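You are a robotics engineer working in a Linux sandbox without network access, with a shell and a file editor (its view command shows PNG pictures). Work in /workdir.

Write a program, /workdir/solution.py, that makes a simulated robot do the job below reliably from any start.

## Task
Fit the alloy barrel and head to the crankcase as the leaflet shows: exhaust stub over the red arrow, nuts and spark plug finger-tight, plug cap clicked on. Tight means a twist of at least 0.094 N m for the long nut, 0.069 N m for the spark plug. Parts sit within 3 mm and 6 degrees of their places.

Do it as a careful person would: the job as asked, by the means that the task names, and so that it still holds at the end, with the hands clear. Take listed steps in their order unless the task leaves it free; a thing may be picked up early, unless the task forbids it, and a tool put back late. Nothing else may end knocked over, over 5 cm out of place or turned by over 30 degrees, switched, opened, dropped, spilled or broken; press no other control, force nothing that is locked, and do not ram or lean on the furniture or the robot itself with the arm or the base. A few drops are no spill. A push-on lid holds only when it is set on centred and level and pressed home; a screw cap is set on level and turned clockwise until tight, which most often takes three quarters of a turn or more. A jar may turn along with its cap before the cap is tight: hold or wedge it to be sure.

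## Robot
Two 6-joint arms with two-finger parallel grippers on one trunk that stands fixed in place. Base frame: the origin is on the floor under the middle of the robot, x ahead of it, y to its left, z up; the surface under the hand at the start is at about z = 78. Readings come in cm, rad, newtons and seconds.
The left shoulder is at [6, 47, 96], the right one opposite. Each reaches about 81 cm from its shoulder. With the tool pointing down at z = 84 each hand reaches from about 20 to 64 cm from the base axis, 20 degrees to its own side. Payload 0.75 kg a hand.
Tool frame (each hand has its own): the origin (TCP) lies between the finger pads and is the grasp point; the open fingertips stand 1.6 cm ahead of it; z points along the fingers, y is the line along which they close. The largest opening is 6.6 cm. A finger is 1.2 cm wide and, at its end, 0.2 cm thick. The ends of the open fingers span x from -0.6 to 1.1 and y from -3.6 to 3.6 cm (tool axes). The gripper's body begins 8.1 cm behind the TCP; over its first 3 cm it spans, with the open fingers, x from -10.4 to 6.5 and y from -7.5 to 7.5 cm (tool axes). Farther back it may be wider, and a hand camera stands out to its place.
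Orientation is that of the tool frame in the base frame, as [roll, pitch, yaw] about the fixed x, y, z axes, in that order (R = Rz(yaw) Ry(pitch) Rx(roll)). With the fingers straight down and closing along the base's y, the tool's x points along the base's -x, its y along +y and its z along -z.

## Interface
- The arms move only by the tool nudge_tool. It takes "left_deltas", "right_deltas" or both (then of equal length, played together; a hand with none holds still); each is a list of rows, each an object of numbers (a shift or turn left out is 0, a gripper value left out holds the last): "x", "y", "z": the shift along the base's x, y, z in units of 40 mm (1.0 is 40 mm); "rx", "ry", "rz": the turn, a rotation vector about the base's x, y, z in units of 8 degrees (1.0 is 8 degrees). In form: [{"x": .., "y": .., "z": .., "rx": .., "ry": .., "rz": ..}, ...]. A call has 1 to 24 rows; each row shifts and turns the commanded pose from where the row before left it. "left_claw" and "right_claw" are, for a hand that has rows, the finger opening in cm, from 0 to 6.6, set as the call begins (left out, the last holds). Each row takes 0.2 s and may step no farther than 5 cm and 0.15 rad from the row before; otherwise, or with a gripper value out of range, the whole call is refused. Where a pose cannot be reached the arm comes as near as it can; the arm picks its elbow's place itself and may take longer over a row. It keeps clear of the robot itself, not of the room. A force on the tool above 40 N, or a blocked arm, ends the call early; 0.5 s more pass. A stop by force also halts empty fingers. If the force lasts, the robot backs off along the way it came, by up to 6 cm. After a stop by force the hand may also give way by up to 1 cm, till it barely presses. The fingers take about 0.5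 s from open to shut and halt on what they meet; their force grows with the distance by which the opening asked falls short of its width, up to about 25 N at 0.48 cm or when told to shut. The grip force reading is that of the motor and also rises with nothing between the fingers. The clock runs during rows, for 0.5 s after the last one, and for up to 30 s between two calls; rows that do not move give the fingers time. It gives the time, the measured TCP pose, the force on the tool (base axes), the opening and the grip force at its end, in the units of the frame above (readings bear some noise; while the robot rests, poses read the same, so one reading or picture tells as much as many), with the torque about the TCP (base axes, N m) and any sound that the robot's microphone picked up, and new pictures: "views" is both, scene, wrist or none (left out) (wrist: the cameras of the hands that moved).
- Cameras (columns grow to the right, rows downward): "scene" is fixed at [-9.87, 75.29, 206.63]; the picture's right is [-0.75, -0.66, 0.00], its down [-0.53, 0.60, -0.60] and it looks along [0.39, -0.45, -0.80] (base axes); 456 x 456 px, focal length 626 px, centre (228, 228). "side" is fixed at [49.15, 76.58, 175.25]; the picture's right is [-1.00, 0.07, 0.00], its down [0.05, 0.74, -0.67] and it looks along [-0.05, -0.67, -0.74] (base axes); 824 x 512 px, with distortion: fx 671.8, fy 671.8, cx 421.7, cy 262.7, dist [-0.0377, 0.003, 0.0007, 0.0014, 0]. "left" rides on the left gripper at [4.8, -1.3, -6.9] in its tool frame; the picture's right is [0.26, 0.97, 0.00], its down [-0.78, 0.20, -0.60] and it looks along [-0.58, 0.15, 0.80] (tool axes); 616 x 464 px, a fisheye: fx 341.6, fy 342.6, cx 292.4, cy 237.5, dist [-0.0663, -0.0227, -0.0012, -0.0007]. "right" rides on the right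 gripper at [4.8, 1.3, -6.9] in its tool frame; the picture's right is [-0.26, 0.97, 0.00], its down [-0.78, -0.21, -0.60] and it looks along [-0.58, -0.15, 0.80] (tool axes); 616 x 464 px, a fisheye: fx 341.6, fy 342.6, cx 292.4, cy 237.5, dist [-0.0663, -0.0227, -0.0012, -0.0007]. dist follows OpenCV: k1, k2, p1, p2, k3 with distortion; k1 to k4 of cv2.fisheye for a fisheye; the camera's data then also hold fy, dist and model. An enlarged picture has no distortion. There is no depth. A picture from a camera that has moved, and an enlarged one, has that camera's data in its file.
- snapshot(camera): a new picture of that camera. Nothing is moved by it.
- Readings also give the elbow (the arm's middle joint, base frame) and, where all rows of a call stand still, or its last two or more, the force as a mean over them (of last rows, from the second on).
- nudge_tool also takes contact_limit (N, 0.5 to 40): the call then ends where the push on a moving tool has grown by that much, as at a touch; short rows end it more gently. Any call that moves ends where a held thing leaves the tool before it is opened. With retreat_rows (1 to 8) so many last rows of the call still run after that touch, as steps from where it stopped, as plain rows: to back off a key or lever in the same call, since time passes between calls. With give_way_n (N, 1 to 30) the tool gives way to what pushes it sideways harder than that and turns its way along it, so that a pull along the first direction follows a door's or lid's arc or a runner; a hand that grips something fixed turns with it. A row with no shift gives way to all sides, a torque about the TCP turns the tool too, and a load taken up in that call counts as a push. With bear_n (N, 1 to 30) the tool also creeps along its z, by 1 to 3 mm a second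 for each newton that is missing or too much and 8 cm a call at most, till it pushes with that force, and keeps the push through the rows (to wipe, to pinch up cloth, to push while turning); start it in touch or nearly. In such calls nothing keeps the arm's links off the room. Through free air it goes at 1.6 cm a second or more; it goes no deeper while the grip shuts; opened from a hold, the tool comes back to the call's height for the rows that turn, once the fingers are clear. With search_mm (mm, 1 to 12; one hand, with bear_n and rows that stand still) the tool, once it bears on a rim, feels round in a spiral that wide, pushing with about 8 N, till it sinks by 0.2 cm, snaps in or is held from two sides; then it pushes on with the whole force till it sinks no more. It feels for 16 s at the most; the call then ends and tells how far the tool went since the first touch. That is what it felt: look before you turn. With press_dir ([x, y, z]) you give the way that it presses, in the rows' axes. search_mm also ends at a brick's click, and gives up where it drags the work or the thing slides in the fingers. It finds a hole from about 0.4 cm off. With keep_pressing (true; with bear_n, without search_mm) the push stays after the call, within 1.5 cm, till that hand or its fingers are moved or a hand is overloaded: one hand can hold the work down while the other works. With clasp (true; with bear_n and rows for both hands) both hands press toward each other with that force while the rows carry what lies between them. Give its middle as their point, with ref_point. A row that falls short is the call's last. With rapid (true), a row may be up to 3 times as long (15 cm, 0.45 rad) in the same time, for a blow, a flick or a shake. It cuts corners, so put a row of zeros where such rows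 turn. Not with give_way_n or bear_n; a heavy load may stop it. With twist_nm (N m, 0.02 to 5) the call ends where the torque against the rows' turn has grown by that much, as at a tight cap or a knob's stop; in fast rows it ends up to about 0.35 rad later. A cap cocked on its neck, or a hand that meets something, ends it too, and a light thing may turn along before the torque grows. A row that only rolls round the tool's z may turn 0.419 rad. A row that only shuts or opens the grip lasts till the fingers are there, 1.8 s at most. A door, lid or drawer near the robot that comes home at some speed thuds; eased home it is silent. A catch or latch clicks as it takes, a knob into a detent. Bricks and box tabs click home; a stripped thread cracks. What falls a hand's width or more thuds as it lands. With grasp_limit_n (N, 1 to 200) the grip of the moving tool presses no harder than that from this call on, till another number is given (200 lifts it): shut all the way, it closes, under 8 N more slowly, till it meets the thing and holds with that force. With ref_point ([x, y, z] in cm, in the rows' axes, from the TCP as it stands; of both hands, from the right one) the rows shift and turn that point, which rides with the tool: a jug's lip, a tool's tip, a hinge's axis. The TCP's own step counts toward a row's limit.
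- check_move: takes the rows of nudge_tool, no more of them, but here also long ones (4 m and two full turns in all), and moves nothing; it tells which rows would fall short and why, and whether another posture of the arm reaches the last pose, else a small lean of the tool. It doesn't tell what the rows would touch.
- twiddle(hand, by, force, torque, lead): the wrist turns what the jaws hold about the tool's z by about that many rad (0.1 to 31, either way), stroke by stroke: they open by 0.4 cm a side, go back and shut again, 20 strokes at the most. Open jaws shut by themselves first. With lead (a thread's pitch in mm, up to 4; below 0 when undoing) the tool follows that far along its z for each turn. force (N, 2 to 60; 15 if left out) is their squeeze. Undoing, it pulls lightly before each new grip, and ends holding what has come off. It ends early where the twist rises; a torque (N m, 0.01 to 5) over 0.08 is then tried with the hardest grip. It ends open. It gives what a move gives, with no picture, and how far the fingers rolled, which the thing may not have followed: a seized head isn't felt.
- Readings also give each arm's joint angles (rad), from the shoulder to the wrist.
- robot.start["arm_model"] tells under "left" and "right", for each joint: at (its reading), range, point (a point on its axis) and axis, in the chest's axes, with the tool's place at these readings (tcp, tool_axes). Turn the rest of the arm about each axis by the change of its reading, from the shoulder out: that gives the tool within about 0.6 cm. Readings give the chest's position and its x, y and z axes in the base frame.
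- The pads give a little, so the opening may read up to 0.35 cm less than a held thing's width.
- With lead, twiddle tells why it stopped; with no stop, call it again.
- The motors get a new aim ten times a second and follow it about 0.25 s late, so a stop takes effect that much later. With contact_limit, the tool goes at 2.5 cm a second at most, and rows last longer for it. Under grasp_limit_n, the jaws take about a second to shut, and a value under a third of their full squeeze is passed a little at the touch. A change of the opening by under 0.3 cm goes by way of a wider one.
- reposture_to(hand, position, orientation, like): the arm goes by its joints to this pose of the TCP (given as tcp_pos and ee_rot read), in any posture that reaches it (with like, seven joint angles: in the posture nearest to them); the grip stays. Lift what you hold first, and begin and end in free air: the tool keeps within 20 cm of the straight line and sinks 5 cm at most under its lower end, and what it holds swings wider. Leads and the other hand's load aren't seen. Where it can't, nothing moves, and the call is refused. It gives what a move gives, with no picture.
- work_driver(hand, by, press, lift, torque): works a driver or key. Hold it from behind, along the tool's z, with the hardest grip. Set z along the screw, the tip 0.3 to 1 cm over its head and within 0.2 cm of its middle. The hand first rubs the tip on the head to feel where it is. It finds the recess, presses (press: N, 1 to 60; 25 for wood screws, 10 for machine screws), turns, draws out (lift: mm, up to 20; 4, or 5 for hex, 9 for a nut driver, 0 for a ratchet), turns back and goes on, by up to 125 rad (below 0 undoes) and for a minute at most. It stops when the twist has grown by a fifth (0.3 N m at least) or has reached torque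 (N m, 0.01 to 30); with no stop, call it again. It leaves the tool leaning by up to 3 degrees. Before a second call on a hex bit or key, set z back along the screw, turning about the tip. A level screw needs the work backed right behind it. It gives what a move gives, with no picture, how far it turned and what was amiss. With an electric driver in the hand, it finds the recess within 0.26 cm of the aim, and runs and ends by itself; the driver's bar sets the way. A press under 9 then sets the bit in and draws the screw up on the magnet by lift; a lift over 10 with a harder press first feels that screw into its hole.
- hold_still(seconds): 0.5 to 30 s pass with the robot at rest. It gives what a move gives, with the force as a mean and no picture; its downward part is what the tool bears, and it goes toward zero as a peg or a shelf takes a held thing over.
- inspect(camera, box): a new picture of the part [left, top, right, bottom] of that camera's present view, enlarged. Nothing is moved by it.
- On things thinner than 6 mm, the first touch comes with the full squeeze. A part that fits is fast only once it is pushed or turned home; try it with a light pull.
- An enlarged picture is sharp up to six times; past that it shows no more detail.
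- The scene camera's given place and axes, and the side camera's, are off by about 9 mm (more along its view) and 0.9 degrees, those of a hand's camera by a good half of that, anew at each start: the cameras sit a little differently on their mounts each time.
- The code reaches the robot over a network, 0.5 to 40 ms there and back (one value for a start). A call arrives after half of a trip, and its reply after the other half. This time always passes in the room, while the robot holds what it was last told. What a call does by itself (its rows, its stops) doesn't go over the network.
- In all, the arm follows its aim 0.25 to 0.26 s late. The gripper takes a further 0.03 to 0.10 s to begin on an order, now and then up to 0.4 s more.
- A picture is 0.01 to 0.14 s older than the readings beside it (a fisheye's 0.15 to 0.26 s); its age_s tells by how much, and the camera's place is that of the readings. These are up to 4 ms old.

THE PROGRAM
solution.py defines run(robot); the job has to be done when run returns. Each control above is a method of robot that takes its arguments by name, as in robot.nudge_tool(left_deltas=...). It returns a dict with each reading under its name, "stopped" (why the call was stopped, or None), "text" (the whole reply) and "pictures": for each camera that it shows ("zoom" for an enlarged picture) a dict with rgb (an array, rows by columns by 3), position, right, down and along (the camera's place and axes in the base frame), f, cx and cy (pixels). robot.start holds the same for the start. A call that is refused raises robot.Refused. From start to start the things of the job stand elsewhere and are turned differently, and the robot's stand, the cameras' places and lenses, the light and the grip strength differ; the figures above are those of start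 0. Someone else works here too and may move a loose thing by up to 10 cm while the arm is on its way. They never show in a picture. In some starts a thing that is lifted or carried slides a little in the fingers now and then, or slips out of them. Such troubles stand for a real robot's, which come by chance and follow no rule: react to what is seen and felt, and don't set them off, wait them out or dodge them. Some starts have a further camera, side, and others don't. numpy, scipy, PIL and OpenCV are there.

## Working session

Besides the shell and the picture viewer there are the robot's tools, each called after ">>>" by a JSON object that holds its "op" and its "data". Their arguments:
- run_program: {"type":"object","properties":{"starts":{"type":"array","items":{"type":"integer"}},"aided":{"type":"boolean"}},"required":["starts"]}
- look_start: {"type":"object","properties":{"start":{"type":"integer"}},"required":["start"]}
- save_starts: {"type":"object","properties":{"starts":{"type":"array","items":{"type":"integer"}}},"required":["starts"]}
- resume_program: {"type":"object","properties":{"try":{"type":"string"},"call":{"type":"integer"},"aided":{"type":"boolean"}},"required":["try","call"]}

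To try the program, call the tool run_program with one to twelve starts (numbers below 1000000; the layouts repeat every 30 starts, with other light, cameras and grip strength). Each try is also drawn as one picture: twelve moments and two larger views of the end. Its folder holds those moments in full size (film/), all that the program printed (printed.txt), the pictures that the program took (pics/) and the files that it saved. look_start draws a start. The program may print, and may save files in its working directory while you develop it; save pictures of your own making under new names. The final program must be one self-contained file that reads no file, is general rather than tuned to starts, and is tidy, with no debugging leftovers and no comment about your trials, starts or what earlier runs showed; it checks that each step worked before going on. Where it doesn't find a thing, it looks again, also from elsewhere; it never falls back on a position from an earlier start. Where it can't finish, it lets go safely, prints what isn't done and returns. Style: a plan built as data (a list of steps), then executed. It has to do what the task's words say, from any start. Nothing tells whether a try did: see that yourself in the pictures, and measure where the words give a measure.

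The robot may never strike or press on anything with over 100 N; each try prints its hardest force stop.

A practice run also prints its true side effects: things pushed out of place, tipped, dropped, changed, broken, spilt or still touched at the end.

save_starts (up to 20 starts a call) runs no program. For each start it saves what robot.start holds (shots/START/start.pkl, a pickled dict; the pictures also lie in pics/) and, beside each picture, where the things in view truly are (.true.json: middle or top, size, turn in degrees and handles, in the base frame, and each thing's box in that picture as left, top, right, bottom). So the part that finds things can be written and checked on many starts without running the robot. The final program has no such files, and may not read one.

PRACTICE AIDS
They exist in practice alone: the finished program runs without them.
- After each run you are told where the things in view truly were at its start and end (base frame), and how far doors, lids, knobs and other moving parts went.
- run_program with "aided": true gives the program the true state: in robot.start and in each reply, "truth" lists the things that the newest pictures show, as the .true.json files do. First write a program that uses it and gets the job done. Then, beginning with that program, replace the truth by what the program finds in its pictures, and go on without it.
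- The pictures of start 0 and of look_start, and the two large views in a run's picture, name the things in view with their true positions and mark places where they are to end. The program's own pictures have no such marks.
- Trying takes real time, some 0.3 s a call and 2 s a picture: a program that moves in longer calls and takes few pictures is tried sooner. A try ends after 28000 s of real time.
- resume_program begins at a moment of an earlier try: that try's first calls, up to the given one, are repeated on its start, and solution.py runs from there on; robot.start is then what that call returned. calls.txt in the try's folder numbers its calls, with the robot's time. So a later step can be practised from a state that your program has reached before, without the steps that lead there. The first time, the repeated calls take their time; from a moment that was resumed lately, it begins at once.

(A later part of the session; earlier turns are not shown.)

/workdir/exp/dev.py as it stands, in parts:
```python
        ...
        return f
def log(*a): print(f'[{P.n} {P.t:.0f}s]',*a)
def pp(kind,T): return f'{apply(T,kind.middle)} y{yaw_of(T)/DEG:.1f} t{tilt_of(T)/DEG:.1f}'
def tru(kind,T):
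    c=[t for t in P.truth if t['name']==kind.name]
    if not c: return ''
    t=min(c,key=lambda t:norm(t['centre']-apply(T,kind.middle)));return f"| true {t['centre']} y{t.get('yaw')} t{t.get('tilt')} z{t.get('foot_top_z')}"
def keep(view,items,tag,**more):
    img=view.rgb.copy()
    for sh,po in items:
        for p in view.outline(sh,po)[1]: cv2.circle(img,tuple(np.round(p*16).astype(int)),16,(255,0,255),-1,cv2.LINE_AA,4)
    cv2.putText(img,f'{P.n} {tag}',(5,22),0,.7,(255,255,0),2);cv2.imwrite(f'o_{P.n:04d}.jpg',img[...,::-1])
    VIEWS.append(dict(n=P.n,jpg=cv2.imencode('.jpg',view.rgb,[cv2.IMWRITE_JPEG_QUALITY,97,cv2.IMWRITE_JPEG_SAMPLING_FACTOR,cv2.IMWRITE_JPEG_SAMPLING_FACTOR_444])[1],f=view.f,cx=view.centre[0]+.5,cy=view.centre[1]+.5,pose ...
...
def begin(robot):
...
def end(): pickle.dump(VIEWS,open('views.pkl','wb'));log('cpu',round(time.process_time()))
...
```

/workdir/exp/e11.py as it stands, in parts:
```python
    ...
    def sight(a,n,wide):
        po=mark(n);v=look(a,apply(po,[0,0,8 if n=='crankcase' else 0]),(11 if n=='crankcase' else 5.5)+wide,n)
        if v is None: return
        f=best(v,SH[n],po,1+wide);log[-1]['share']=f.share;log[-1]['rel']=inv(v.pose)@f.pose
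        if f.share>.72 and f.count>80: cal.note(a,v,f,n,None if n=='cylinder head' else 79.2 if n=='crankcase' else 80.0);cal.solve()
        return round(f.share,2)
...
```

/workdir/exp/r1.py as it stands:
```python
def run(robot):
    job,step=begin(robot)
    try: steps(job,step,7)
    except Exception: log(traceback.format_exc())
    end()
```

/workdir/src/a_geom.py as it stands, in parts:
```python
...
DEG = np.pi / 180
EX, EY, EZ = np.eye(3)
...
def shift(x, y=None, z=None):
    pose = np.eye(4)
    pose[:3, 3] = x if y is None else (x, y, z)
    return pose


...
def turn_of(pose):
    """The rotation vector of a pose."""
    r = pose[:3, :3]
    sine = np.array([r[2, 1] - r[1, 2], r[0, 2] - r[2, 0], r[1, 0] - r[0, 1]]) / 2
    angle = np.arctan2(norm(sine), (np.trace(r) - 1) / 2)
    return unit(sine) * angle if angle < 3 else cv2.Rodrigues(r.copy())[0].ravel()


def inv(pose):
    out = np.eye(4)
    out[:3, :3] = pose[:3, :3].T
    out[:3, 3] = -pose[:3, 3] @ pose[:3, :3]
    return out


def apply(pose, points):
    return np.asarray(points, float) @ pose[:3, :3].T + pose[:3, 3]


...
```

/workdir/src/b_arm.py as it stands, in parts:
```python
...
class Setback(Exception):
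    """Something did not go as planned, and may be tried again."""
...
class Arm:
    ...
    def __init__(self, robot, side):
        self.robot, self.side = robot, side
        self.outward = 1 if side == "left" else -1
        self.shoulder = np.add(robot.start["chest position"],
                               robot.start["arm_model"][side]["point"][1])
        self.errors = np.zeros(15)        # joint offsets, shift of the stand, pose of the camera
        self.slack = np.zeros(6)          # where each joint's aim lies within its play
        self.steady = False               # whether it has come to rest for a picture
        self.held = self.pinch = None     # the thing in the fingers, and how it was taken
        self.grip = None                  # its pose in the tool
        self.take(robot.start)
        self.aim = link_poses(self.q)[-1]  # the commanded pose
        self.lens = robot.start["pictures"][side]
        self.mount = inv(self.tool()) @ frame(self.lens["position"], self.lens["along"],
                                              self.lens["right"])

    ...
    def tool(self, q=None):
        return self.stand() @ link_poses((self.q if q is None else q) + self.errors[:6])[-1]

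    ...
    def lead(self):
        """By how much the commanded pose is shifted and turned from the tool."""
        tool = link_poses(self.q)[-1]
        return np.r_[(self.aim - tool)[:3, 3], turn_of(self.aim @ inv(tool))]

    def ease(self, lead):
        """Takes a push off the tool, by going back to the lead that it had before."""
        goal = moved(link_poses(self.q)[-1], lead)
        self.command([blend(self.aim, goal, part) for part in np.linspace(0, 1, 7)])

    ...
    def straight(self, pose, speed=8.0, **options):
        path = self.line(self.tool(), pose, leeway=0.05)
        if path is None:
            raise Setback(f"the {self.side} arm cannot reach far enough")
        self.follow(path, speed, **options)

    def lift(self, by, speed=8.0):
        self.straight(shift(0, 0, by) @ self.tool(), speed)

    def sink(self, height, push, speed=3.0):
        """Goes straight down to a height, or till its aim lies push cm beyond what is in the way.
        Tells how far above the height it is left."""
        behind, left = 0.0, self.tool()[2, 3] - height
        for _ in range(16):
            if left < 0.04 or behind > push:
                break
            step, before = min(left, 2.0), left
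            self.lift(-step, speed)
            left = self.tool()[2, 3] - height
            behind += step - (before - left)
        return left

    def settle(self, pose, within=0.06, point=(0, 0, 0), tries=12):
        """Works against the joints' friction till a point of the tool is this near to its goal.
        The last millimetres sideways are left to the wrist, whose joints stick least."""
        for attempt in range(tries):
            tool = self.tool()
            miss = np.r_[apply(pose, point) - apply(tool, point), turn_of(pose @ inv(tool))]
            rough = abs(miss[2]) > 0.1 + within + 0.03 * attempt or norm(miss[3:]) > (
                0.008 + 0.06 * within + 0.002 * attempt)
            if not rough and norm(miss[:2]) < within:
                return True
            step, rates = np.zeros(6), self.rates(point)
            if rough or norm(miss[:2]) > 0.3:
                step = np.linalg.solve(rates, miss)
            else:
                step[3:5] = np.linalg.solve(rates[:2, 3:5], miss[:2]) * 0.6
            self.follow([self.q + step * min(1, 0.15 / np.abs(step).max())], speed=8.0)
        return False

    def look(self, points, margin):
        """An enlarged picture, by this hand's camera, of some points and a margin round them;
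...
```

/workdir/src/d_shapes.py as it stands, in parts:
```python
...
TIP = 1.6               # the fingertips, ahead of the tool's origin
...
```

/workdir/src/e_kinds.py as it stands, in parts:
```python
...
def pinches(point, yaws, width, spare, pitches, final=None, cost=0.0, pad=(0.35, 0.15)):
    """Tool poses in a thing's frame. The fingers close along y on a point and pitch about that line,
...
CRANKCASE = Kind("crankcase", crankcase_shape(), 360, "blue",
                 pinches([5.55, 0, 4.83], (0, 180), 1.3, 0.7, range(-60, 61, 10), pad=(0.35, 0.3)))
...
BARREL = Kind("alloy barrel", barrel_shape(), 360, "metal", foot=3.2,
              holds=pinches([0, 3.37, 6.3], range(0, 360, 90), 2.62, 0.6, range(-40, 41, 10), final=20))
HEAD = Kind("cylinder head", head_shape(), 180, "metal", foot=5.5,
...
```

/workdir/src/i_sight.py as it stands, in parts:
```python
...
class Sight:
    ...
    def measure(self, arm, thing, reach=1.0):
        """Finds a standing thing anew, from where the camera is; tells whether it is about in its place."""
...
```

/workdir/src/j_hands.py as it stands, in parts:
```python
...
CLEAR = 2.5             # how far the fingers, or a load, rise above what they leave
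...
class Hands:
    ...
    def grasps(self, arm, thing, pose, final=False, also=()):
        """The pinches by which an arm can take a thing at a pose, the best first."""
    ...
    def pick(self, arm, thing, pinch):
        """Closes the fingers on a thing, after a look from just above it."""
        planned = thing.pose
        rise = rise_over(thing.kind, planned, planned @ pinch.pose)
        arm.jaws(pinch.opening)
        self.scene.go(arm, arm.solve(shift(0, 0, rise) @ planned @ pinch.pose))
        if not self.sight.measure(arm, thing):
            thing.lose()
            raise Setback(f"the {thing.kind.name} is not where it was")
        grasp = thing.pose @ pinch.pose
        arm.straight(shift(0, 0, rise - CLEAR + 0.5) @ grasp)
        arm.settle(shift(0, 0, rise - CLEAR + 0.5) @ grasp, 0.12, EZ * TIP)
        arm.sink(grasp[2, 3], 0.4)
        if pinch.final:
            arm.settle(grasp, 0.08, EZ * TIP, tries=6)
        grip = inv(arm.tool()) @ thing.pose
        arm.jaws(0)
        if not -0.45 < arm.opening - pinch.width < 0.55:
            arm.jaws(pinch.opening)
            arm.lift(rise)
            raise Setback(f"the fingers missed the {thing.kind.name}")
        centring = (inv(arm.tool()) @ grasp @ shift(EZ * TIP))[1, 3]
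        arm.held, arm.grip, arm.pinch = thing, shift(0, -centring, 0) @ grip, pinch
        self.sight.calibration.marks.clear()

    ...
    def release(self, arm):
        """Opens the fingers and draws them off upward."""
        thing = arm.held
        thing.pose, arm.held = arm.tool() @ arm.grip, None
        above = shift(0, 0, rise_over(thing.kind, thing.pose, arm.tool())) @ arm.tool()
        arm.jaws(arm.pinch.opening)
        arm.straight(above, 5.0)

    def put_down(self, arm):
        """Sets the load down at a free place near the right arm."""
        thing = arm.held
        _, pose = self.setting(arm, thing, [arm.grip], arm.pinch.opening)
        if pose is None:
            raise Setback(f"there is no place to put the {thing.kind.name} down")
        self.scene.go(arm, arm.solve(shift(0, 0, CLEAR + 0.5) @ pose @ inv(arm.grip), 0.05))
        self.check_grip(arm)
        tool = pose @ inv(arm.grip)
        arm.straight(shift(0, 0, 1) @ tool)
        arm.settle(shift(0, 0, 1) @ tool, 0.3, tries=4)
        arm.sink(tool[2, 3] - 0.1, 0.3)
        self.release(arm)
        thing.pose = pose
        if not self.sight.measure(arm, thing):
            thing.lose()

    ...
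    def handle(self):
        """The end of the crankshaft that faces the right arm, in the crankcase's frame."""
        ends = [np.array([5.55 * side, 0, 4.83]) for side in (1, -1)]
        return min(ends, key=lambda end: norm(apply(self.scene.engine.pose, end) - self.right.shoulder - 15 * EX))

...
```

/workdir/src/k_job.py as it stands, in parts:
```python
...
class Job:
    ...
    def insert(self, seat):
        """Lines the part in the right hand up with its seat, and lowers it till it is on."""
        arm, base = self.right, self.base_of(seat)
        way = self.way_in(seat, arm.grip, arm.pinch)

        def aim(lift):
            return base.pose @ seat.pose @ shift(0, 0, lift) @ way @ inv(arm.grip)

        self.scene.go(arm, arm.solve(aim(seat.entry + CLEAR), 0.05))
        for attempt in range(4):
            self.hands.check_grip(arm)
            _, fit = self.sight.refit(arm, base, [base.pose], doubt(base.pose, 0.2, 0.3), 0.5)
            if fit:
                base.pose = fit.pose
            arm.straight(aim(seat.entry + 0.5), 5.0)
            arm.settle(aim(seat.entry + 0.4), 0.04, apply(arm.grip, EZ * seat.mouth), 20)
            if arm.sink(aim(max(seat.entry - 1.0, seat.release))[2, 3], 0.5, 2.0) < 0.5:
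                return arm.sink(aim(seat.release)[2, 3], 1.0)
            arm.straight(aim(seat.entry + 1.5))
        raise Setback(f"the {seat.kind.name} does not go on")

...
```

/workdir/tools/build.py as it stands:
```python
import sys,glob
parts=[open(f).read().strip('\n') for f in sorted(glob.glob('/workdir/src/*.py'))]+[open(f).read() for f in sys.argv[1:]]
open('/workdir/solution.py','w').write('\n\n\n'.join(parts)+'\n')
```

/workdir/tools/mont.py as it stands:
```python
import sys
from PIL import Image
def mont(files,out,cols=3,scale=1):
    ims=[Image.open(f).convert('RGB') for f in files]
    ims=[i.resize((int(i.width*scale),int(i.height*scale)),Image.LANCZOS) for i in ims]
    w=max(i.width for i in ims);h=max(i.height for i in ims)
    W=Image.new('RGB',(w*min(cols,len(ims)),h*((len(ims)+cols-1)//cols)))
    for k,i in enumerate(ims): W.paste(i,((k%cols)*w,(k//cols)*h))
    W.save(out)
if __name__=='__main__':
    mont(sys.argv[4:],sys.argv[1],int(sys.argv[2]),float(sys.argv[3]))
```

```bash
cd /workdir && cat tools/lay.py && python3 tools/lay.py | head -40; ls runs | tail -20
```

```text
import json,pickle,glob
def things(s):
    th={}
    for f in glob.glob(f'/workdir/shots/{s}/pics/*.true.json'):
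        for t in json.load(open(f))['things']:
            th[(t['name'],tuple(t['centre']))]=t
    return [th[k] for k in sorted(th)]
if __name__=='__main__':
  ab={'alloy barrel':'BAR','base gasket':'BG','copper head gasket':'CG','crankcase':'CC','cylinder head':'HD','engine parts board':'brd','long nut':'n','plug cap':'cap','spark plug':'sp'}
  for s in list(range(30))+[30,31,60,61]:
    st=pickle.load(open(f'shots/{s}/start.pkl','rb'))
    print('==',s,st['left_tcp_pos'],st['right_tcp_pos'],st['chest position'][2], 'side' in st['pictures'])
    print('  ',' | '.join(f"{ab.get(t['name'],t['name'])} {t['centre'][0]},{t['centre'][1]},{t['centre'][2]} y{t.get('yaw')}"+(f" T{t['tilt']}" if t.get('tilt') else '') for t in things(s) if 'scale' not in t['name']))
== 0 [37.55, 64.8, 103.91] [35.73, -21.59, 105.08] 95.99 True
   BAR 58.2,-27.4,83.2 y-105.0 | BG 46.2,6.5,80.1 y-84.0 | CG 60.0,6.0,80.0 y-98.0 | CC 59.0,-11.0,89.2 y-90.0 | HD 42.5,-37.3,80.7 y-2.0 | brd 54.0,-11.0,79.3 y-90.0 | n 38.0,-14.2,79.5 y158.0 | n 39.1,-3.5,78.7 y32.0 T90 | n 64.3,13.9,80.7 y166.0 | n 68.4,-13.2,79.5 y88.0 | cap 45.2,16.5,81.7 y-70.0 | sp 55.1,20.2,82.4 y76.0
== 1 [27.16, 10.04, 107.8] [38.56, -26.71, 105.13] 95.98 True
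   BAR 55.2,-21.7,83.2 y0.0 | BG 41.2,16.5,80.1 y-84.0 | CG 55.0,16.0,80.0 y-98.0 | CC 55.9,-4.4,89.2 y12.0 | HD 40.3,-30.5,80.7 y53.0 | brd 49.0,-1.0,79.3 y-90.0 | n 33.7,24.7,78.6 y-127.0 T90 | n 38.8,5.7,80.7 y-169.0 | n 39.6,-19.5,80.7 y-128.0 | n 40.4,25.1,80.7 y-127.0 | cap 33.9,33.2,79.0 y50.0 T90 | sp 42.6,33.9,81.2 y73.0 | vice jaw 32.0,-64.0,85.0 yNone
== 2 [28.4, 5.09, 105.02] [34.51, -23.5, 105.19] 95.99 True
   BAR 56.7,-27.3,83.2 y93.0 | BG 36.2,11.5,80.1 y-84.0 | CG 50.0,11.0,80.0 y-98.0 | CC 56.3,-11.2,89.1 y93.0 T2 | HD 32.3,-22.7,80.7 y158.0 | brd 44.0,-6.0,79.3 y-90.0 | n 28.7,-0.5,79.5 y78.0 | n 44.7,-8.9,80.7 y-1.0 | n 50.1,19.5,80.7 y16.0 | n 54.5,27.9,79.5 y27.0 | cap 33.5,27.8,80.5 y-50.0 | sp 40.2,27.6,81.2 y57.0
== 3 [26.42, 11.72, 108.05] [26.28, -11.98, 109.06] 95.99 True
   BAR 60.5,-18.3,83.2 y141.0 | BG 41.2,21.5,80.1 y-84.0 | CG 55.0,21.0,80.0 y-98.0 | CC 54.0,4.0,89.2 y-90.0 | HD 39.3,-23.5,80.7 y-78.0 | brd 49.0,4.0,79.3 y-90.0 | n 33.6,26.2,79.5 y46.0 | n 36.3,-5.9,80.7 y-154.0 | n 43.6,30.5,80.7 y32.0 | n 56.2,-6.5,80.7 y-78.0 | cap 54.5,28.7,81.7 y158.0 | sp 40.5,39.5,81.2 y37.0
== 4 [33.1, 12.18, 105.05] [32.35, -14.04, 105.09] 96.0 True
   BAR 58.2,-20.7,83.2 y44.0 | BG 41.2,21.5,80.1 y-84.0 | CG 55.0,21.0,80.0 y-98.0 | CC 56.3,0.3,89.2 y13.0 | HD 41.8,-16.0,80.7 y-85.0 | brd 49.0,4.0,79.3 y-90.0 | n 32.4,13.0,79.5 y7.0 | n 43.1,-7.4,80.7 y167.0 | n 46.8,35.2,80.7 y-37.0 | n 56.3,30.6,80.7 y87.0 | cap 39.3,9.9,81.7 y36.0 | sp 50.1,39.2,81.2 y6.0
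== 5 [28.13, 6.58, 104.95] [32.82, -25.9, 110.67] 96.0 True
   BAR 60.3,-30.8,82.6 y-125.0 T15 | BG 36.2,6.5,80.1 y-84.0 | CG 50.0,6.0,80.0 y-98.0 | CC 49.0,-11.0,89.2 y-90.0 | HD 36.1,-28.9,80.7 y-108.0 | engine leaflet 69.0,10.0,91.3 y-90.0 | brd 44.0,-11.0,79.3 y-90.0 | n 30.7,22.6,78.6 y64.0 T90 | n 37.6,-40.3,80.7 y109.0 | n 38.8,-13.0,80.7 y-31.0 | n 39.6,-6.1,80.7 y-166.0 | cap 28.0,6.2,80.5 y-114.0 | sp 53.6,21.5,81.2 y66.0
== 6 [26.99, 10.38, 109.71] [29.5, -19.52, 113.93] 96.0 True
   BAR 58.0,-25.2,83.2 y-159.0 | BG 39.7,20.2,80.1 y-84.0 | CG 53.5,19.7,80.0 y-98.0 | CC 59.1,-6.8,89.1 y176.0 T2 | HD 38.5,-16.6,80.7 y-49.0 | brd 47.6,2.7,79.3 y-90.0 | n 33.1,-1.6,79.5 y-101.0 | n 41.3,4.2,80.7 y-35.0 | n 42.6,-6.0,80.7 y47.0 | n 43.6,-2.8,80.7 y-168.0 | cap 56.2,32.9,81.7 y-62.0 | sp 45.5,33.8,82.4 y-44.0
== 7 [28.31, 5.58, 104.9] [29.38, -19.67, 110.32] 96.0 True
   BAR 60.4,-29.4,82.5 y150.0 T18 | BG 36.2,11.5,80.1 y-84.0 | CG 50.0,11.0,80.0 y-98.0 | CC 49.0,-6.0,89.2 y-90.0 | HD 37.0,-21.4,80.7 y-97.0 | brd 44.0,-6.0,79.3 y-90.0 | n 27.7,-6.9,79.5 y121.0 | n 29.0,-12.7,79.5 y-14.0 | n 55.7,-18.0,80.7 y171.0 | n 59.8,-6.7,79.5 y75.0 | cap 35.6,20.8,81.7 y38.0 | sp 31.1,24.6,82.4 y77.0
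== 8 [31.71, 15.58, 104.98] [32.48, -13.84, 104.98] 95.99 True
   BAR 59.5,-23.4,83.2 y-22.0 | BG 41.2,21.5,80.1 y-84.0 | CG 55.0,21.0,80.0 y-98.0 | CC 54.0,4.0,89.2 y-90.0 | HD 39.0,-18.5,80.7 y-50.0 | brd 49.0,4.0,79.3 y-90.0 | n 32.9,8.9,79.5 y107.0 | n 41.4,-7.4,80.7 y-54.0 | n 44.9,13.0,80.7 y-178.0 | n 60.9,13.5,80.7 y-87.0 | cap 32.9,20.0,80.5 y-26.0 | sp 58.0,29.1,82.4 y115.0
== 9 [26.33, 11.97, 109.53] [33.27, -11.55, 105.03] 95.98 True
   BAR 64.6,-18.5,82.7 y-69.0 T17 | BG 41.2,21.5,80.1 y-84.0 | CG 55.0,21.0,80.0 y-98.0 | CC 52.0,3.1,89.2 y70.0 | HD 38.9,-22.9,80.7 y103.0 | brd 49.0,4.0,79.3 y-90.0 | n 36.8,31.0,80.7 y129.0 | n 40.1,13.3,80.7 y-90.0 | n 46.1,30.1,80.7 y121.0 | n 63.6,5.6,79.5 y-34.0 | cap 34.0,11.8,80.5 y119.0 | sp 48.8,37.3,81.2 y-117.0
== 10 [28.23, 5.9, 104.92] [33.0, -25.73, 112.21] 96.0 True
   BAR 60.4,-29.1,83.2 y-17.0 | BG 41.2,6.5,80.1 y-84.0 | CG 55.0,6.0,80.0 y-98.0 | CC 54.0,-11.0,89.2 y-90.0 | HD 41.7,-39.4,80.7 y175.0 | brd 49.0,-11.0,79.3 y-90.0 | n 32.9,-31.4,79.5 y30.0 | n 36.7,-5.4,80.7 y108.0 | n 38.2,23.3,78.6 y-33.0 T90 | n 63.5,-10.1,79.5 y104.0 | cap 42.1,20.4,81.7 y-9.0 | sp 54.1,20.0,82.4 y2.0
== 11 [28.72, 2.48, 104.87] [41.7, -36.39, 108.8] 95.99 True
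   BAR 56.7,-28.6,83.2 y0.0 | BG 35.9,9.5,80.1 y-85.0 | CG 49.7,8.9,80.0 y-99.0 | CC 48.6,-8.1,89.2 y-91.0 | HD 36.3,-37.3,80.7 y92.0 | brd 43.6,-8.1,79.3 y-91.0 | n 27.4,-2.8,79.5 y180.0 | n 31.5,19.8,80.7 y-100.0 | n 37.1,-6.6,80.7 y-60.0 | n 44.9,-27.6,80.7 y-177.0 | cap 38.5,29.3,80.5 y-178.0 | sp 54.3,29.5,81.2 y165.0 | vice jaw 26.9,-69.0,85.0 yNone
== 12 [28.47, 4.42, 104.87] [31.92, -26.95, 110.02] 96.0 True
   BAR 61.2,-33.7,83.2 y122.0 | BG 41.2,6.5,80.1 y-84.0 | CG 55.0,6.0,80.0 y-98.0 | CC 54.0,-11.0,89.2 y-90.0 | HD 44.3,-37.0,80.7 y4.0 | brd 49.0,-11.0,79.3 y-90.0 | n 32.5,-5.0,79.5 y-179.0 | n 34.4,-13.3,79.5 y93.0 | n 37.5,-7.1,80.7 y36.0 | n 45.0,-17.0,80.7 y-4.0 | cap 39.5,17.1,81.7 y-82.0 | sp 48.9,23.1,81.2 y135.0
== 13 [33.35, 11.5, 104.97] [26.77, -10.85, 109.07] 96.0 True
   BAR 59.3,-15.8,83.2 y126.0 | BG 41.2,21.5,80.1 y-84.0 | CG 55.0,21.0,80.0 y-98.0 | CC 54.0,4.0,89.2 y-90.0 | HD 40.6,-25.4,80.7 y-15.0 | brd 49.0,4.0,79.3 y-90.0 | n 33.3,-11.9,79.5 y59.0 | n 36.7,-2.2,80.7 y21.0 | n 38.4,31.8,80.7 y-25.0 | n 50.3,29.7,80.7 y1.0 | cap 59.1,32.9,81.7 y144.0 | sp 59.6,29.0,82.4 y71.0
== 14 [27.8, 7.88, 105.02] [35.44, -22.09, 105.13] 96.01 True
   BAR 62.7,-26.3,83.2 y144.0 | BG 41.2,16.5,80.1 y-84.0 | CG 55.0,16.0,80.0 y-98.0 | CC 61.8,-6.4,89.2 y-130.0 | HD 44.2,-27.7,80.7 y-103.0 | brd 49.0,-1.0,79.3 y-90.0 | n 32.7,-5.7,79.5 y-141.0 | n 33.4,17.6,79.5 y-30.0 | n 37.4,24.7,80.7 y147.0 | n 55.1,6.2,80.7 y-23.0 | cap 40.1,-0.5,81.7 y16.0 | sp 42.9,31.7,81.2 y84.0
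== 15 [36.18, 67.06, 104.19] [34.42, -23.79, 109.08] 95.99 True
   BAR 61.8,-39.8,83.2 y-12.0 | BG 46.2,6.5,80.1 y-84.0 | CG 60.0,6.0,80.0 y-98.0 | CC 57.1,-10.3,89.2 y-69.0 | HD 44.4,-40.4,80.7 y-20.0 | brd 54.0,-11.0,79.3 y-90.0 | n 38.8,2.8,79.5 y89.0 | n 42.7,22.2,79.5 y137.0 | n 45.8,15.2,80.7 y79.0 | n 60.6,-22.5,80.7 y-80.0 | cap 63.9,23.6,79.0 y4.0 T90 | sp 52.1,23.0,81.2 y50.0
== 16 [32.4, 14.02, 104.98] [31.0, -16.93, 110.29] 96.01 True
   BAR 55.2,-26.3,83.2 y-90.0 | BG 40.9,18.9,80.1 y-84.0 | CG 54.7,18.4,80.0 y-98.0 | CC 53.6,1.4,89.2 y-90.0 | HD 41.3,-18.6,80.7 y-85.0 | brd 48.6,1.4,79.3 y-90.0 | n 35.8,29.9,80.7 y78.0 | n 36.5,-1.3,80.7 y107.0 | n 43.0,-10.2,80.7 y-170.0 | n 54.8,-8.5,80.7 y-125.0 | cap 40.2,37.9,80.5 y34.0 | sp 41.8,4.3,82.4 y-87.0
== 17 [28.27, 5.68, 104.88] [32.51, -26.34, 112.09] 96.02 True
   BAR 52.9,-25.5,83.2 y33.0 | BG 36.2,11.5,80.1 y-84.0 | CG 50.0,11.0,80.0 y-98.0 | CC 49.0,-6.0,89.2 y-90.0 | HD 34.5,-33.4,80.7 y37.0 | brd 44.0,-6.0,79.3 y-90.0 | n 28.3,-20.1,79.5 y-124.0 | n 39.7,-2.8,80.7 y79.0 | n 43.6,29.5,78.7 y-13.0 T90 | n 47.8,23.5,80.7 y-159.0 | cap 50.7,30.2,80.5 y52.0 | sp 31.4,20.7,82.4 y-43.0
== 18 [28.66, 2.95, 107.67] [28.53, -20.97, 111.3] 96.01 True
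   BAR 52.1,-22.5,83.2 y86.0 | BG 36.2,11.5,80.1 y-84.0 | CG 50.0,11.0,80.0 y-98.0 | CC 49.0,-6.0,89.2 y-90.0 | HD 34.1,-22.5,80.7 y-177.0 | brd 44.0,-6.0,79.3 y-90.0 | n 28.3,-1.2,79.5 y116.0 | n 29.7,-13.6,79.5 y-74.0 T54 | n 39.1,-5.7,80.7 y-171.0 | n 58.9,-12.3,79.5 y92.0 | cap 27.6,-4.9,80.5 y-178.0 | sp 44.6,22.9,82.4 y151.0
== 19 [32.16, 14.6, 105.0] [26.73, -10.97, 109.51] 96.01 True
   BAR 58.7,-29.7,83.2 y85.0 | BG 41.2,16.5,80.1 y-84.0 | CG 55.0,16.0,80.0 y-98.0 | CC 54.0,-1.0,89.2 y-90.0 | HD 37.8,-22.4,80.7 y35.0 | brd 49.0,-1.0,79.3 y-90.0 | n 33.8,4.9,78.7 y119.0 T90 | n 34.7,-5.5,79.5 y87.0 | n 57.5,-10.9,80.7 y132.0 | n 64.1,0.6,79.5 y125.0 | cap 35.8,29.3,81.7 y-58.0 | sp 50.7,35.0,81.2 y-122.0
010_start120
010_start121
011_start120
011_start122
011_start125
011_start127
011_start129
011_start135
011_start138
011_start139
011_start142
011_start144
011_start147
012_start120
012_start135
013_start152
013_start155
013_start179
014_start152
015_start152
```

View /workdir/start0/pics/000_side.png

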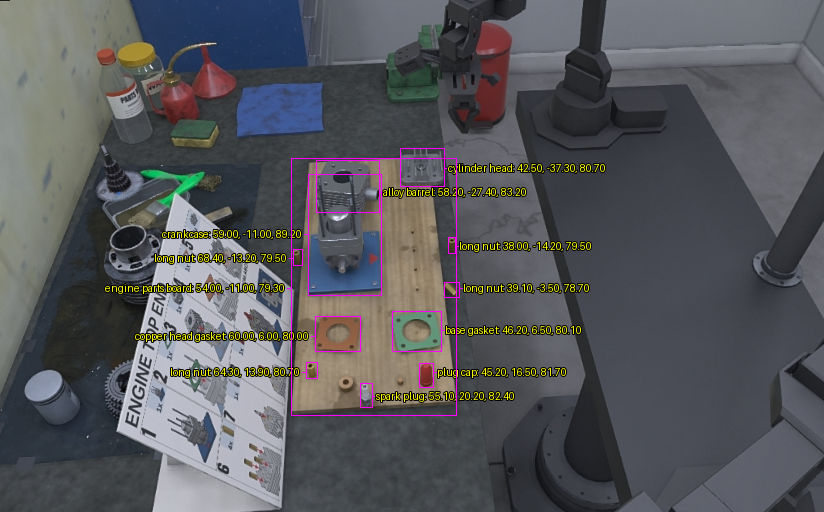

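```bash
cd /workdir && python3 - <<'E'
import re
def sub(f,a,b,n=1):
    s=open(f).read();assert a in s,(f,a);open(f,'w').write(s.replace(a,b,n))
sub('src/e_kinds.py','pinches([0, 3.37, 6.3], range(0, 360, 90), 2.62, 0.6,','pinches([0, 3.82, 6.3], range(0, 360, 90), 3.65, 0.8,')
s=open('src/b_arm.py').read()
a=s.index('    def sink(');b=s.index('    def settle(')
s=s[:a]+'''    def poise(self, pose, within, point=(0, 0, 0), tries=12):
        """Comes down to a pose, noting how far the aim leads in a free descent, and settles there."""
        self.straight(pose, 5.0)
        self.free_lead = self.lead()
        self.settle(pose, within, point, tries)

    def sink(self, height, push, speed=3.0):
        """Goes on down to a height, or till its aim lies push cm beyond what is in the way.
        Tells how far above the height it is left."""
        for _ in range(16):
            left, pushed = self.tool()[2, 3] - height, self.free_lead[2] - self.lead()[2]
            if left < 0.04 or pushed > push:
                break
            self.lift(-np.clip(left, 0.12, 2.0), speed)
        return left

'''+s[b:]
s=s.replace('''        self.steady = False               # whether''','''        self.free_lead = np.zeros(6)      # the aim's lead when nothing is touched
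        self.steady = False               # whether''')
open('src/b_arm.py','w').write(s)
sub('src/j_hands.py','''        arm.straight(shift(0, 0, rise - CLEAR + 0.5) @ grasp)
        arm.settle(shift(0, 0, rise - CLEAR + 0.5) @ grasp, 0.12, EZ * TIP)
        arm.sink(grasp[2, 3], 0.4)
''','''        arm.poise(shift(0, 0, rise - CLEAR + 0.5) @ grasp, 0.12, EZ * TIP)
        if arm.sink(grasp[2, 3], 0.6) > 0.5:
            arm.lift(rise)
            raise Setback(f"the fingers do not get down round the {thing.kind.name}")
''')
sub('src/j_hands.py','''        arm.straight(shift(0, 0, 1) @ tool)
        arm.settle(shift(0, 0, 1) @ tool, 0.3, tries=4)
        arm.sink(tool[2, 3] - 0.1, 0.3)
''','''        arm.poise(shift(0, 0, 1) @ tool, 0.3, tries=4)
        arm.sink(tool[2, 3] - 0.15, 0.6)
''')
sub('src/k_job.py','''            arm.straight(aim(seat.entry + 0.5), 5.0)
            arm.settle(aim(seat.entry + 0.4), 0.04, apply(arm.grip, EZ * seat.mouth), 20)
''','''            arm.poise(aim(seat.entry + 0.4), 0.04, apply(arm.grip, EZ * seat.mouth), 20)
''')
sub('exp/dev.py',"def log(*a): print(f'[{P.n} {P.t:.0f}s]',*a)","LOGF=open('log.txt','w')\ndef log(*a): print(f'[{P.n} {P.t:.0f}s]',*a,file=LOGF,flush=True)")
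E
python3 tools/build.py exp/dev.py exp/r1.py && echo /workdir/runs/013_start152/ck_0152.pkl > resume.txt; ls runs/013_start152 | head -50
```

```text
calls.txt
ck_0000.pkl
ck_0102.pkl
ck_0152.pkl
ck_0168.pkl
film
film.png
o_0006.jpg
o_0007.jpg
o_0008.jpg
o_0017.jpg
o_0020.jpg
o_0024.jpg
o_0027.jpg
o_0031.jpg
o_0034.jpg
o_0038.jpg
o_0041.jpg
o_0045.jpg
o_0049.jpg
o_0053.jpg
o_0054.jpg
o_0063.jpg
o_0066.jpg
o_0071.jpg
o_0074.jpg
o_0077.jpg
o_0082.jpg
o_0085.jpg
o_0089.jpg
o_0092.jpg
o_0095.jpg
o_0106.jpg
o_0108.jpg
o_0109.jpg
o_0112.jpg
o_0113.jpg
o_0114.jpg
o_0117.jpg
o_0120.jpg
o_0121.jpg
o_0124.jpg
o_0125.jpg
o_0128.jpg
o_0132.jpg
o_0133.jpg
o_0134.jpg
o_0135.jpg
o_0136.jpg
o_0140.jpg
```

>>> {"op": "resume_program", "data": {"try": "013_start152", "call": 152, "aided": true}}

```text
start 152: the program ran to its end; ended at 278 s after 42 calls; force stops 0; side effects: none; picture: runs/016_start152/film.png
truly, at the start (base frame, cm): crankcase middle [56.3, -11.2, 89.1], turned 93.0 degrees; base gasket middle [36.2, 11.5, 80.1], turned -84.0 degrees; alloy barrel middle [56.7, -27.3, 83.2], turned 92.0 degrees; copper head gasket middle [50.0, 11.0, 80.0], turned -98.0 degrees; cylinder head middle [32.3, -22.7, 80.7], turned 158.0 degrees; long nut middle [54.5, 27.9, 79.5], turned 27.0 degrees; long nut middle [28.7, -0.5, 79.5], turned 78.0 degrees; long nut middle [50.1, 19.5, 80.7], turned 16.0 degrees; long nut middle [44.7, -8.9, 80.7], turned -1.0 degrees; spark plug middle [40.2, 27.6, 81.2], turned 57.0 degrees; plug cap middle [33.5, 27.8, 80.5], turned -50.0 degrees; engine parts board middle [44.0, -6.0, 79.3], turned -90.0 degrees; engine leaflet middle [68.4, 21.8, 91.3], turned -89.0 degrees
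truly, at the end (base frame, cm): crankcase middle [54.0, -14.6, 89.1], turned 80.0 degrees; base gasket middle [36.2, 11.5, 80.1], turned -84.0 degrees; alloy barrel middle [50.6, -68.3, 82.0], turned 140.0 degrees; copper head gasket middle [50.0, 11.0, 80.0], turned -98.0 degrees; cylinder head middle [32.3, -22.7, 80.7], turned 158.0 degrees; long nut middle [54.5, 27.9, 79.5], turned 27.0 degrees; long nut middle [28.7, -0.5, 79.5], turned 78.0 degrees; long nut middle [50.1, 19.5, 80.7], turned 16.0 degrees; long nut middle [44.7, -8.9, 80.7], turned -1.0 degrees; spark plug middle [40.2, 27.6, 81.2], turned 57.0 degrees; plug cap middle [33.5, 27.8, 80.5], turned -50.0 degrees; engine parts board middle [44.0, -6.0, 79.3], turned -90.0 degrees; rusty flat bar middle [81.8, -19.1, 78.5], turned -152.0 degrees; pale bristled brush middle [84.3, -22.4, 84.1], turned 54.0 degrees; dark bristled brush middle [86.5, -35.1, 78.6], turned 163.0 degrees; wash tub middle [89.7, -22.8, 80.7], turned -144.0 degrees
truly, parts that move: parts scale tare button slides from 0 (shut) to 2 (open) mm: -0 at the start, -0 to -0 on the way, -0 at the end; vice jaw slides from 0 (shut) to 80 (open) mm: 0 at the start, 0 to 0 on the way, 0 at the end; vice screw bar turns from 0 (shut) to 200 (open) degrees: 0 at the start, 0 to 0 on the way, 0 at the end
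```

```bash
cd /workdir && cat runs/016_start152/log.txt | cut -c1-250
```

```text
[152 219s] resumed right [-0.29 -1.83  3.36 -1.23  2.3  -0.22]
[152 219s] resumed left [-0.24 -0.2  -0.32 -0.37  0.09 -0.7 ]
[152 219s] STEP 2 draw the crankcase within reach
[152 219s]  PICK right alloy barrel [ 56.04 -27.49  83.07] y92.5 t0.4 lean 0 final True
[157 228s]    refit r alloy barrel m0.96 n252  d [ 0.24  0.02 -0.03] [-0.  -0.3  0.1] [ 56.28 -27.48  83.04] y92.6 t0.3 | true [56.7, -27.3, 83.2] y92.0 t0 z[79.2, 87.2] 
[158 230s]    settle True 0 [ 0.04 -0.02 -0.03] [ 0.   0.1 -0.2]
[160 232s]    sink left 0.01 moved [-0.   -0.01 -2.34] [ 0.  -0.1  0. ] F [0.4 0.7 1.9]
[160 232s]    settle True 0 [ 0.04 -0.04  0.01] [ 0.   0.  -0.2]
[161 233s]    closed 3.67 of 3.65
[164 236s]    grip r alloy barrel m0.92 n172  d [-0.07  0.07 -0.  ] [-0.2  0.3  1.1] [ 55.88 -27.65  85.24] y91.6 t1.8 | true [56.3, -27.5, 85.4] y91.0 t2 z[81.2, 89.6] w3.67
[167 242s]    grip r alloy barrel m0.93 n164  d [ 0.02 -0.01  0.03] [ 0.  -0.   0.3] [ 50.35 -68.58  86.36] y139.3 t3.6 | true [50.8, -68.0, 86.6] y139.0 t4 z[82.0, 91.1] w3.67
[168 243s]    settle True 0 [-0.12  0.05  0.03] [0.4 0.  0.3]
[170 245s]    sink left -0.01 moved [-0.    0.02 -1.19] [-0.  -0.1 -0. ] F [ 1.  -1.   2.7]
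[170 245s]  RELEASE alloy barrel [ 50.15 -68.97  81.85] y140.3 t0.4 w 3.67 F [ 1.  -1.   2.7]
[174 249s]    refit r alloy barrel m0.96 n189  d [-0.12  0.12 -0.13] [-0.1  0.2  0.5] [ 50.17 -68.96  81.86] y140.5 t0.2 | true [50.6, -68.3, 82.0] y140.0 t0 z[78.0, 86.0] 
[174 249s]  PICK right crankcase [ 56.68 -11.37  88.98] y93.5 t1.7 lean 30 final False
[178 258s]    refit r crankcase m0.86 n198  d [-0.01 -0.02  0.06] [ 0.2  0.1 -0.1] [ 56.68 -11.4   89.04] y93.4 t1.8 | true [56.3, -11.2, 89.1] y93.0 t2 z[78.8, 99.3] 
[185 264s]    settle True 6 [ 0.01 -0.11 -0.24] [-0.2  0.1 -0. ]
[187 266s]    sink left 0.01 moved [ 0.01  0.04 -1.64] [ 0.3 -0.3 -0.4] F [1.4 1.4 2.1]
[188 268s]    closed 1.46 of 1.3
[189 271s]   nudge_tool {} right joints allow a turn about the tool's z of: [1.396, -4.538]|stopped in row 17 (right hand): the held thing left the tool; the commanded pose is now the measured one
[189 271s]  RELEASE crankcase [ 54.31 -19.27  89.09] y84.5 t1.8 w 0.0 F [-5.9 -1.8 -0.3]
[191 275s] SETBACK the right arm was stopped: stopped in row 17 (right hand): the held thing left the tool; the commanded pose is now the measured one
[191 275s]  PICK right crankcase [ 54.02 -19.17  89.05] y84.5 t0.0 lean 30 final False
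[194 278s]    refit r crankcase m0.26 n69 BAD d [-0.07 -0.38 -0.1 ] [ 1.6  1.2 -4. ] [ 53.95 -19.54  88.94] y80.5 t2.0 | true [54.0, -14.6, 89.1] y80.0 t2 z[78.9, 99.4] 
[194 278s] SETBACK the crankcase is not where it was
[194 278s] cpu 6
```

```bash
cd /workdir && head -3 runs/016_start152/calls.txt | cut -c1-200; tail -8 runs/016_start152/calls.txt | cut -c1-150; ls runs/016_start152 runs/016_start152/film; python3 tools/mont.py pics/m.png 2 1 runs/016_start152/o_0178.jpg runs/016_start152/o_0194.jpg
```

```text
1 1.8 s nudge_tool
2 3.7 s nudge_tool
3 5.4 s nudge_tool
187 266.3 s nudge_tool
188 267.6 s nudge_tool
189 271.4 s nudge_tool
190 273.1 s nudge_tool
191 274.6 s nudge_tool
192 276.8 s nudge_tool
193 277.6 s nudge_tool
194 277.6 s inspect
runs/016_start152:
calls.txt
ck_0152.pkl
ck_0174.pkl
ck_0191.pkl
film
film.png
log.txt
o_0157.jpg
o_0164.jpg
o_0167.jpg
o_0174.jpg
o_0178.jpg
o_0194.jpg
pics
printed.txt
solution.py
views.pkl

runs/016_start152/film:
00_219s.png
01_219s.png
02_231s.png
03_231s.png
04_244s.png
05_244s.png
06_258s.png
07_258s.png
08_271s.png
09_271s.png
10_278s.png
11_278s.png
```

View /workdir/pics/m.png

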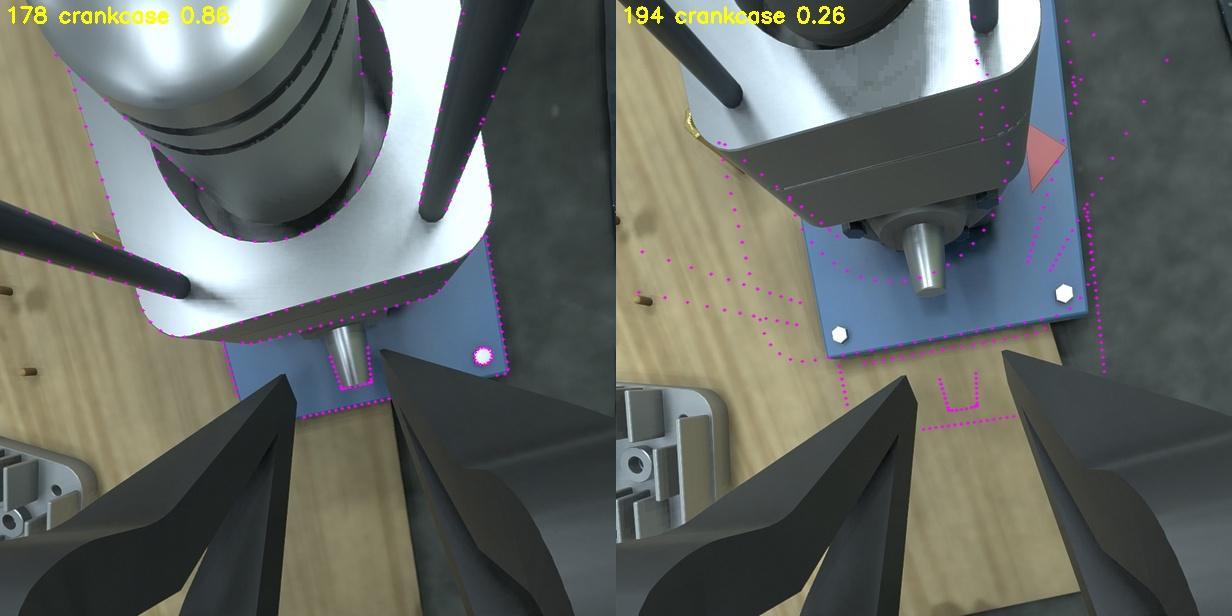

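```bash
cd /workdir && cat > exp/r3.py <<'E'
def run(robot):
    job,step=begin(robot);sc=job.scene;arm=job.right;H=job.hands;e=sc.engine
    try:
        for x,depth,pitch in ((5.4,2.0,20),(5.4,0.7,20),(5.3,1.3,10),(5.4,2.0,20)):
            CRANKCASE.holds=pinches([x,0,4.83],(0,180),1.4,0.7,range(-60,61,5),pad=(0.35,depth))
            p=next((p for p in H.grasps(arm,e,e.pose) if p.pose[0,3]*H.handle()[0]>0),None)
            if p is None: log('no grasp',x,depth);continue
            H.pick(arm,e,p);T0=arm.tool();lead=arm.lead()
            for k in range(6):
                try: arm.straight(shift(-1.0,-0.8,0)@arm.tool(),2.5)
                except Setback as ex: log(ex);break
                F=arm.force;w=arm.opening;tq=arm.reply['right_wrist_torque']
                v=arm.look(apply(arm.tool(),[0,0,1]),4);keep(v,[],'pull')
                log('   pull',(arm.tool()-T0)[:3,3],(turn_of(arm.tool()@inv(T0))/DEG).round(1),'F',F,tq,'w',w,arm.reply['right_grip_force'],tru(CRANKCASE,e.pose))
            else: arm.ease(lead)
            H.release(arm)
            log(job.sight.measure(arm,e,4.0))
    except Exception: log(traceback.format_exc())
    end()
E
python3 tools/build.py exp/dev.py exp/r3.py && echo /workdir/runs/016_start152/ck_0174.pkl > resume.txt
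```

```text
(no output)
```

>>> {"op": "resume_program", "data": {"try": "016_start152", "call": 174, "aided": true}}

```text
start 152: the program ran to its end; ended at 249 s after 0 calls; force stops 0; side effects: none; picture: runs/017_start152/film.png
truly, at the start (base frame, cm): crankcase middle [56.3, -11.2, 89.1], turned 93.0 degrees; base gasket middle [36.2, 11.5, 80.1], turned -84.0 degrees; alloy barrel middle [56.7, -27.3, 83.2], turned 92.0 degrees; copper head gasket middle [50.0, 11.0, 80.0], turned -98.0 degrees; cylinder head middle [32.3, -22.7, 80.7], turned 158.0 degrees; long nut middle [54.5, 27.9, 79.5], turned 27.0 degrees; long nut middle [28.7, -0.5, 79.5], turned 78.0 degrees; long nut middle [50.1, 19.5, 80.7], turned 16.0 degrees; long nut middle [44.7, -8.9, 80.7], turned -1.0 degrees; spark plug middle [40.2, 27.6, 81.2], turned 57.0 degrees; plug cap middle [33.5, 27.8, 80.5], turned -50.0 degrees; engine parts board middle [44.0, -6.0, 79.3], turned -90.0 degrees; engine leaflet middle [68.4, 21.8, 91.3], turned -89.0 degrees
truly, at the end (base frame, cm): crankcase middle [56.3, -11.2, 89.1], turned 93.0 degrees; base gasket middle [36.2, 11.5, 80.1], turned -84.0 degrees; alloy barrel middle [50.6, -68.3, 82.0], turned 140.0 degrees; copper head gasket middle [50.0, 11.0, 80.0], turned -98.0 degrees; cylinder head middle [32.3, -22.7, 80.7], turned 158.0 degrees; long nut middle [54.5, 27.9, 79.5], turned 27.0 degrees; long nut middle [28.7, -0.5, 79.5], turned 78.0 degrees; long nut middle [50.1, 19.5, 80.7], turned 16.0 degrees; long nut middle [44.7, -8.9, 80.7], turned -1.0 degrees; spark plug middle [40.2, 27.6, 81.2], turned 57.0 degrees; plug cap middle [33.5, 27.8, 80.5], turned -50.0 degrees; vice jaw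 middle [26.9, -69.0, 85.0], slid to 0.0 (shut 0.0, open 8.0); rag middle [65.7, -60.2, 78.3], its own corners [[54.7, -50.2, 78.3], [55.5, -70.6, 78.3], [76.1, -69.9, 78.3], [75.3, -49.4, 78.4]], 100% lying open; vice screw bar middle [19.5, -69.0, 82.6], turned to 0.0 degrees (shut 0.0, open 200.0); funnel middle [84.0, -73.0, 84.2], turned -90.0 degrees; empty oil can middle [87.0, -60.0, 87.3], turned 10.0 degrees
truly, parts that move: parts scale tare button slides from 0 (shut) to 2 (open) mm: -0 at the start, -0 to -0 on the way, -0 at the end; vice jaw slides from 0 (shut) to 80 (open) mm: 0 at the start, 0 to 0 on the way, 0 at the end; vice screw bar turns from 0 (shut) to 200 (open) degrees: 0 at the start, 0 to 0 on the way, 0 at the end
```

```bash
cd /workdir && cat $(ls -d runs/* | tail -1)/log.txt | cut -c1-220
```

```text
[174 249s] resumed right [ 0.47 -0.11  0.52 -0.3   0.16  0.28]
[174 249s] resumed left [-1.94 -6.77  4.89  2.13 -0.63 -1.3 ]
[174 249s] no grasp 5.4 2.0
[174 249s] no grasp 5.4 0.7
[174 249s] no grasp 5.3 1.3
[174 249s] no grasp 5.4 2.0
[174 249s] cpu 1
```

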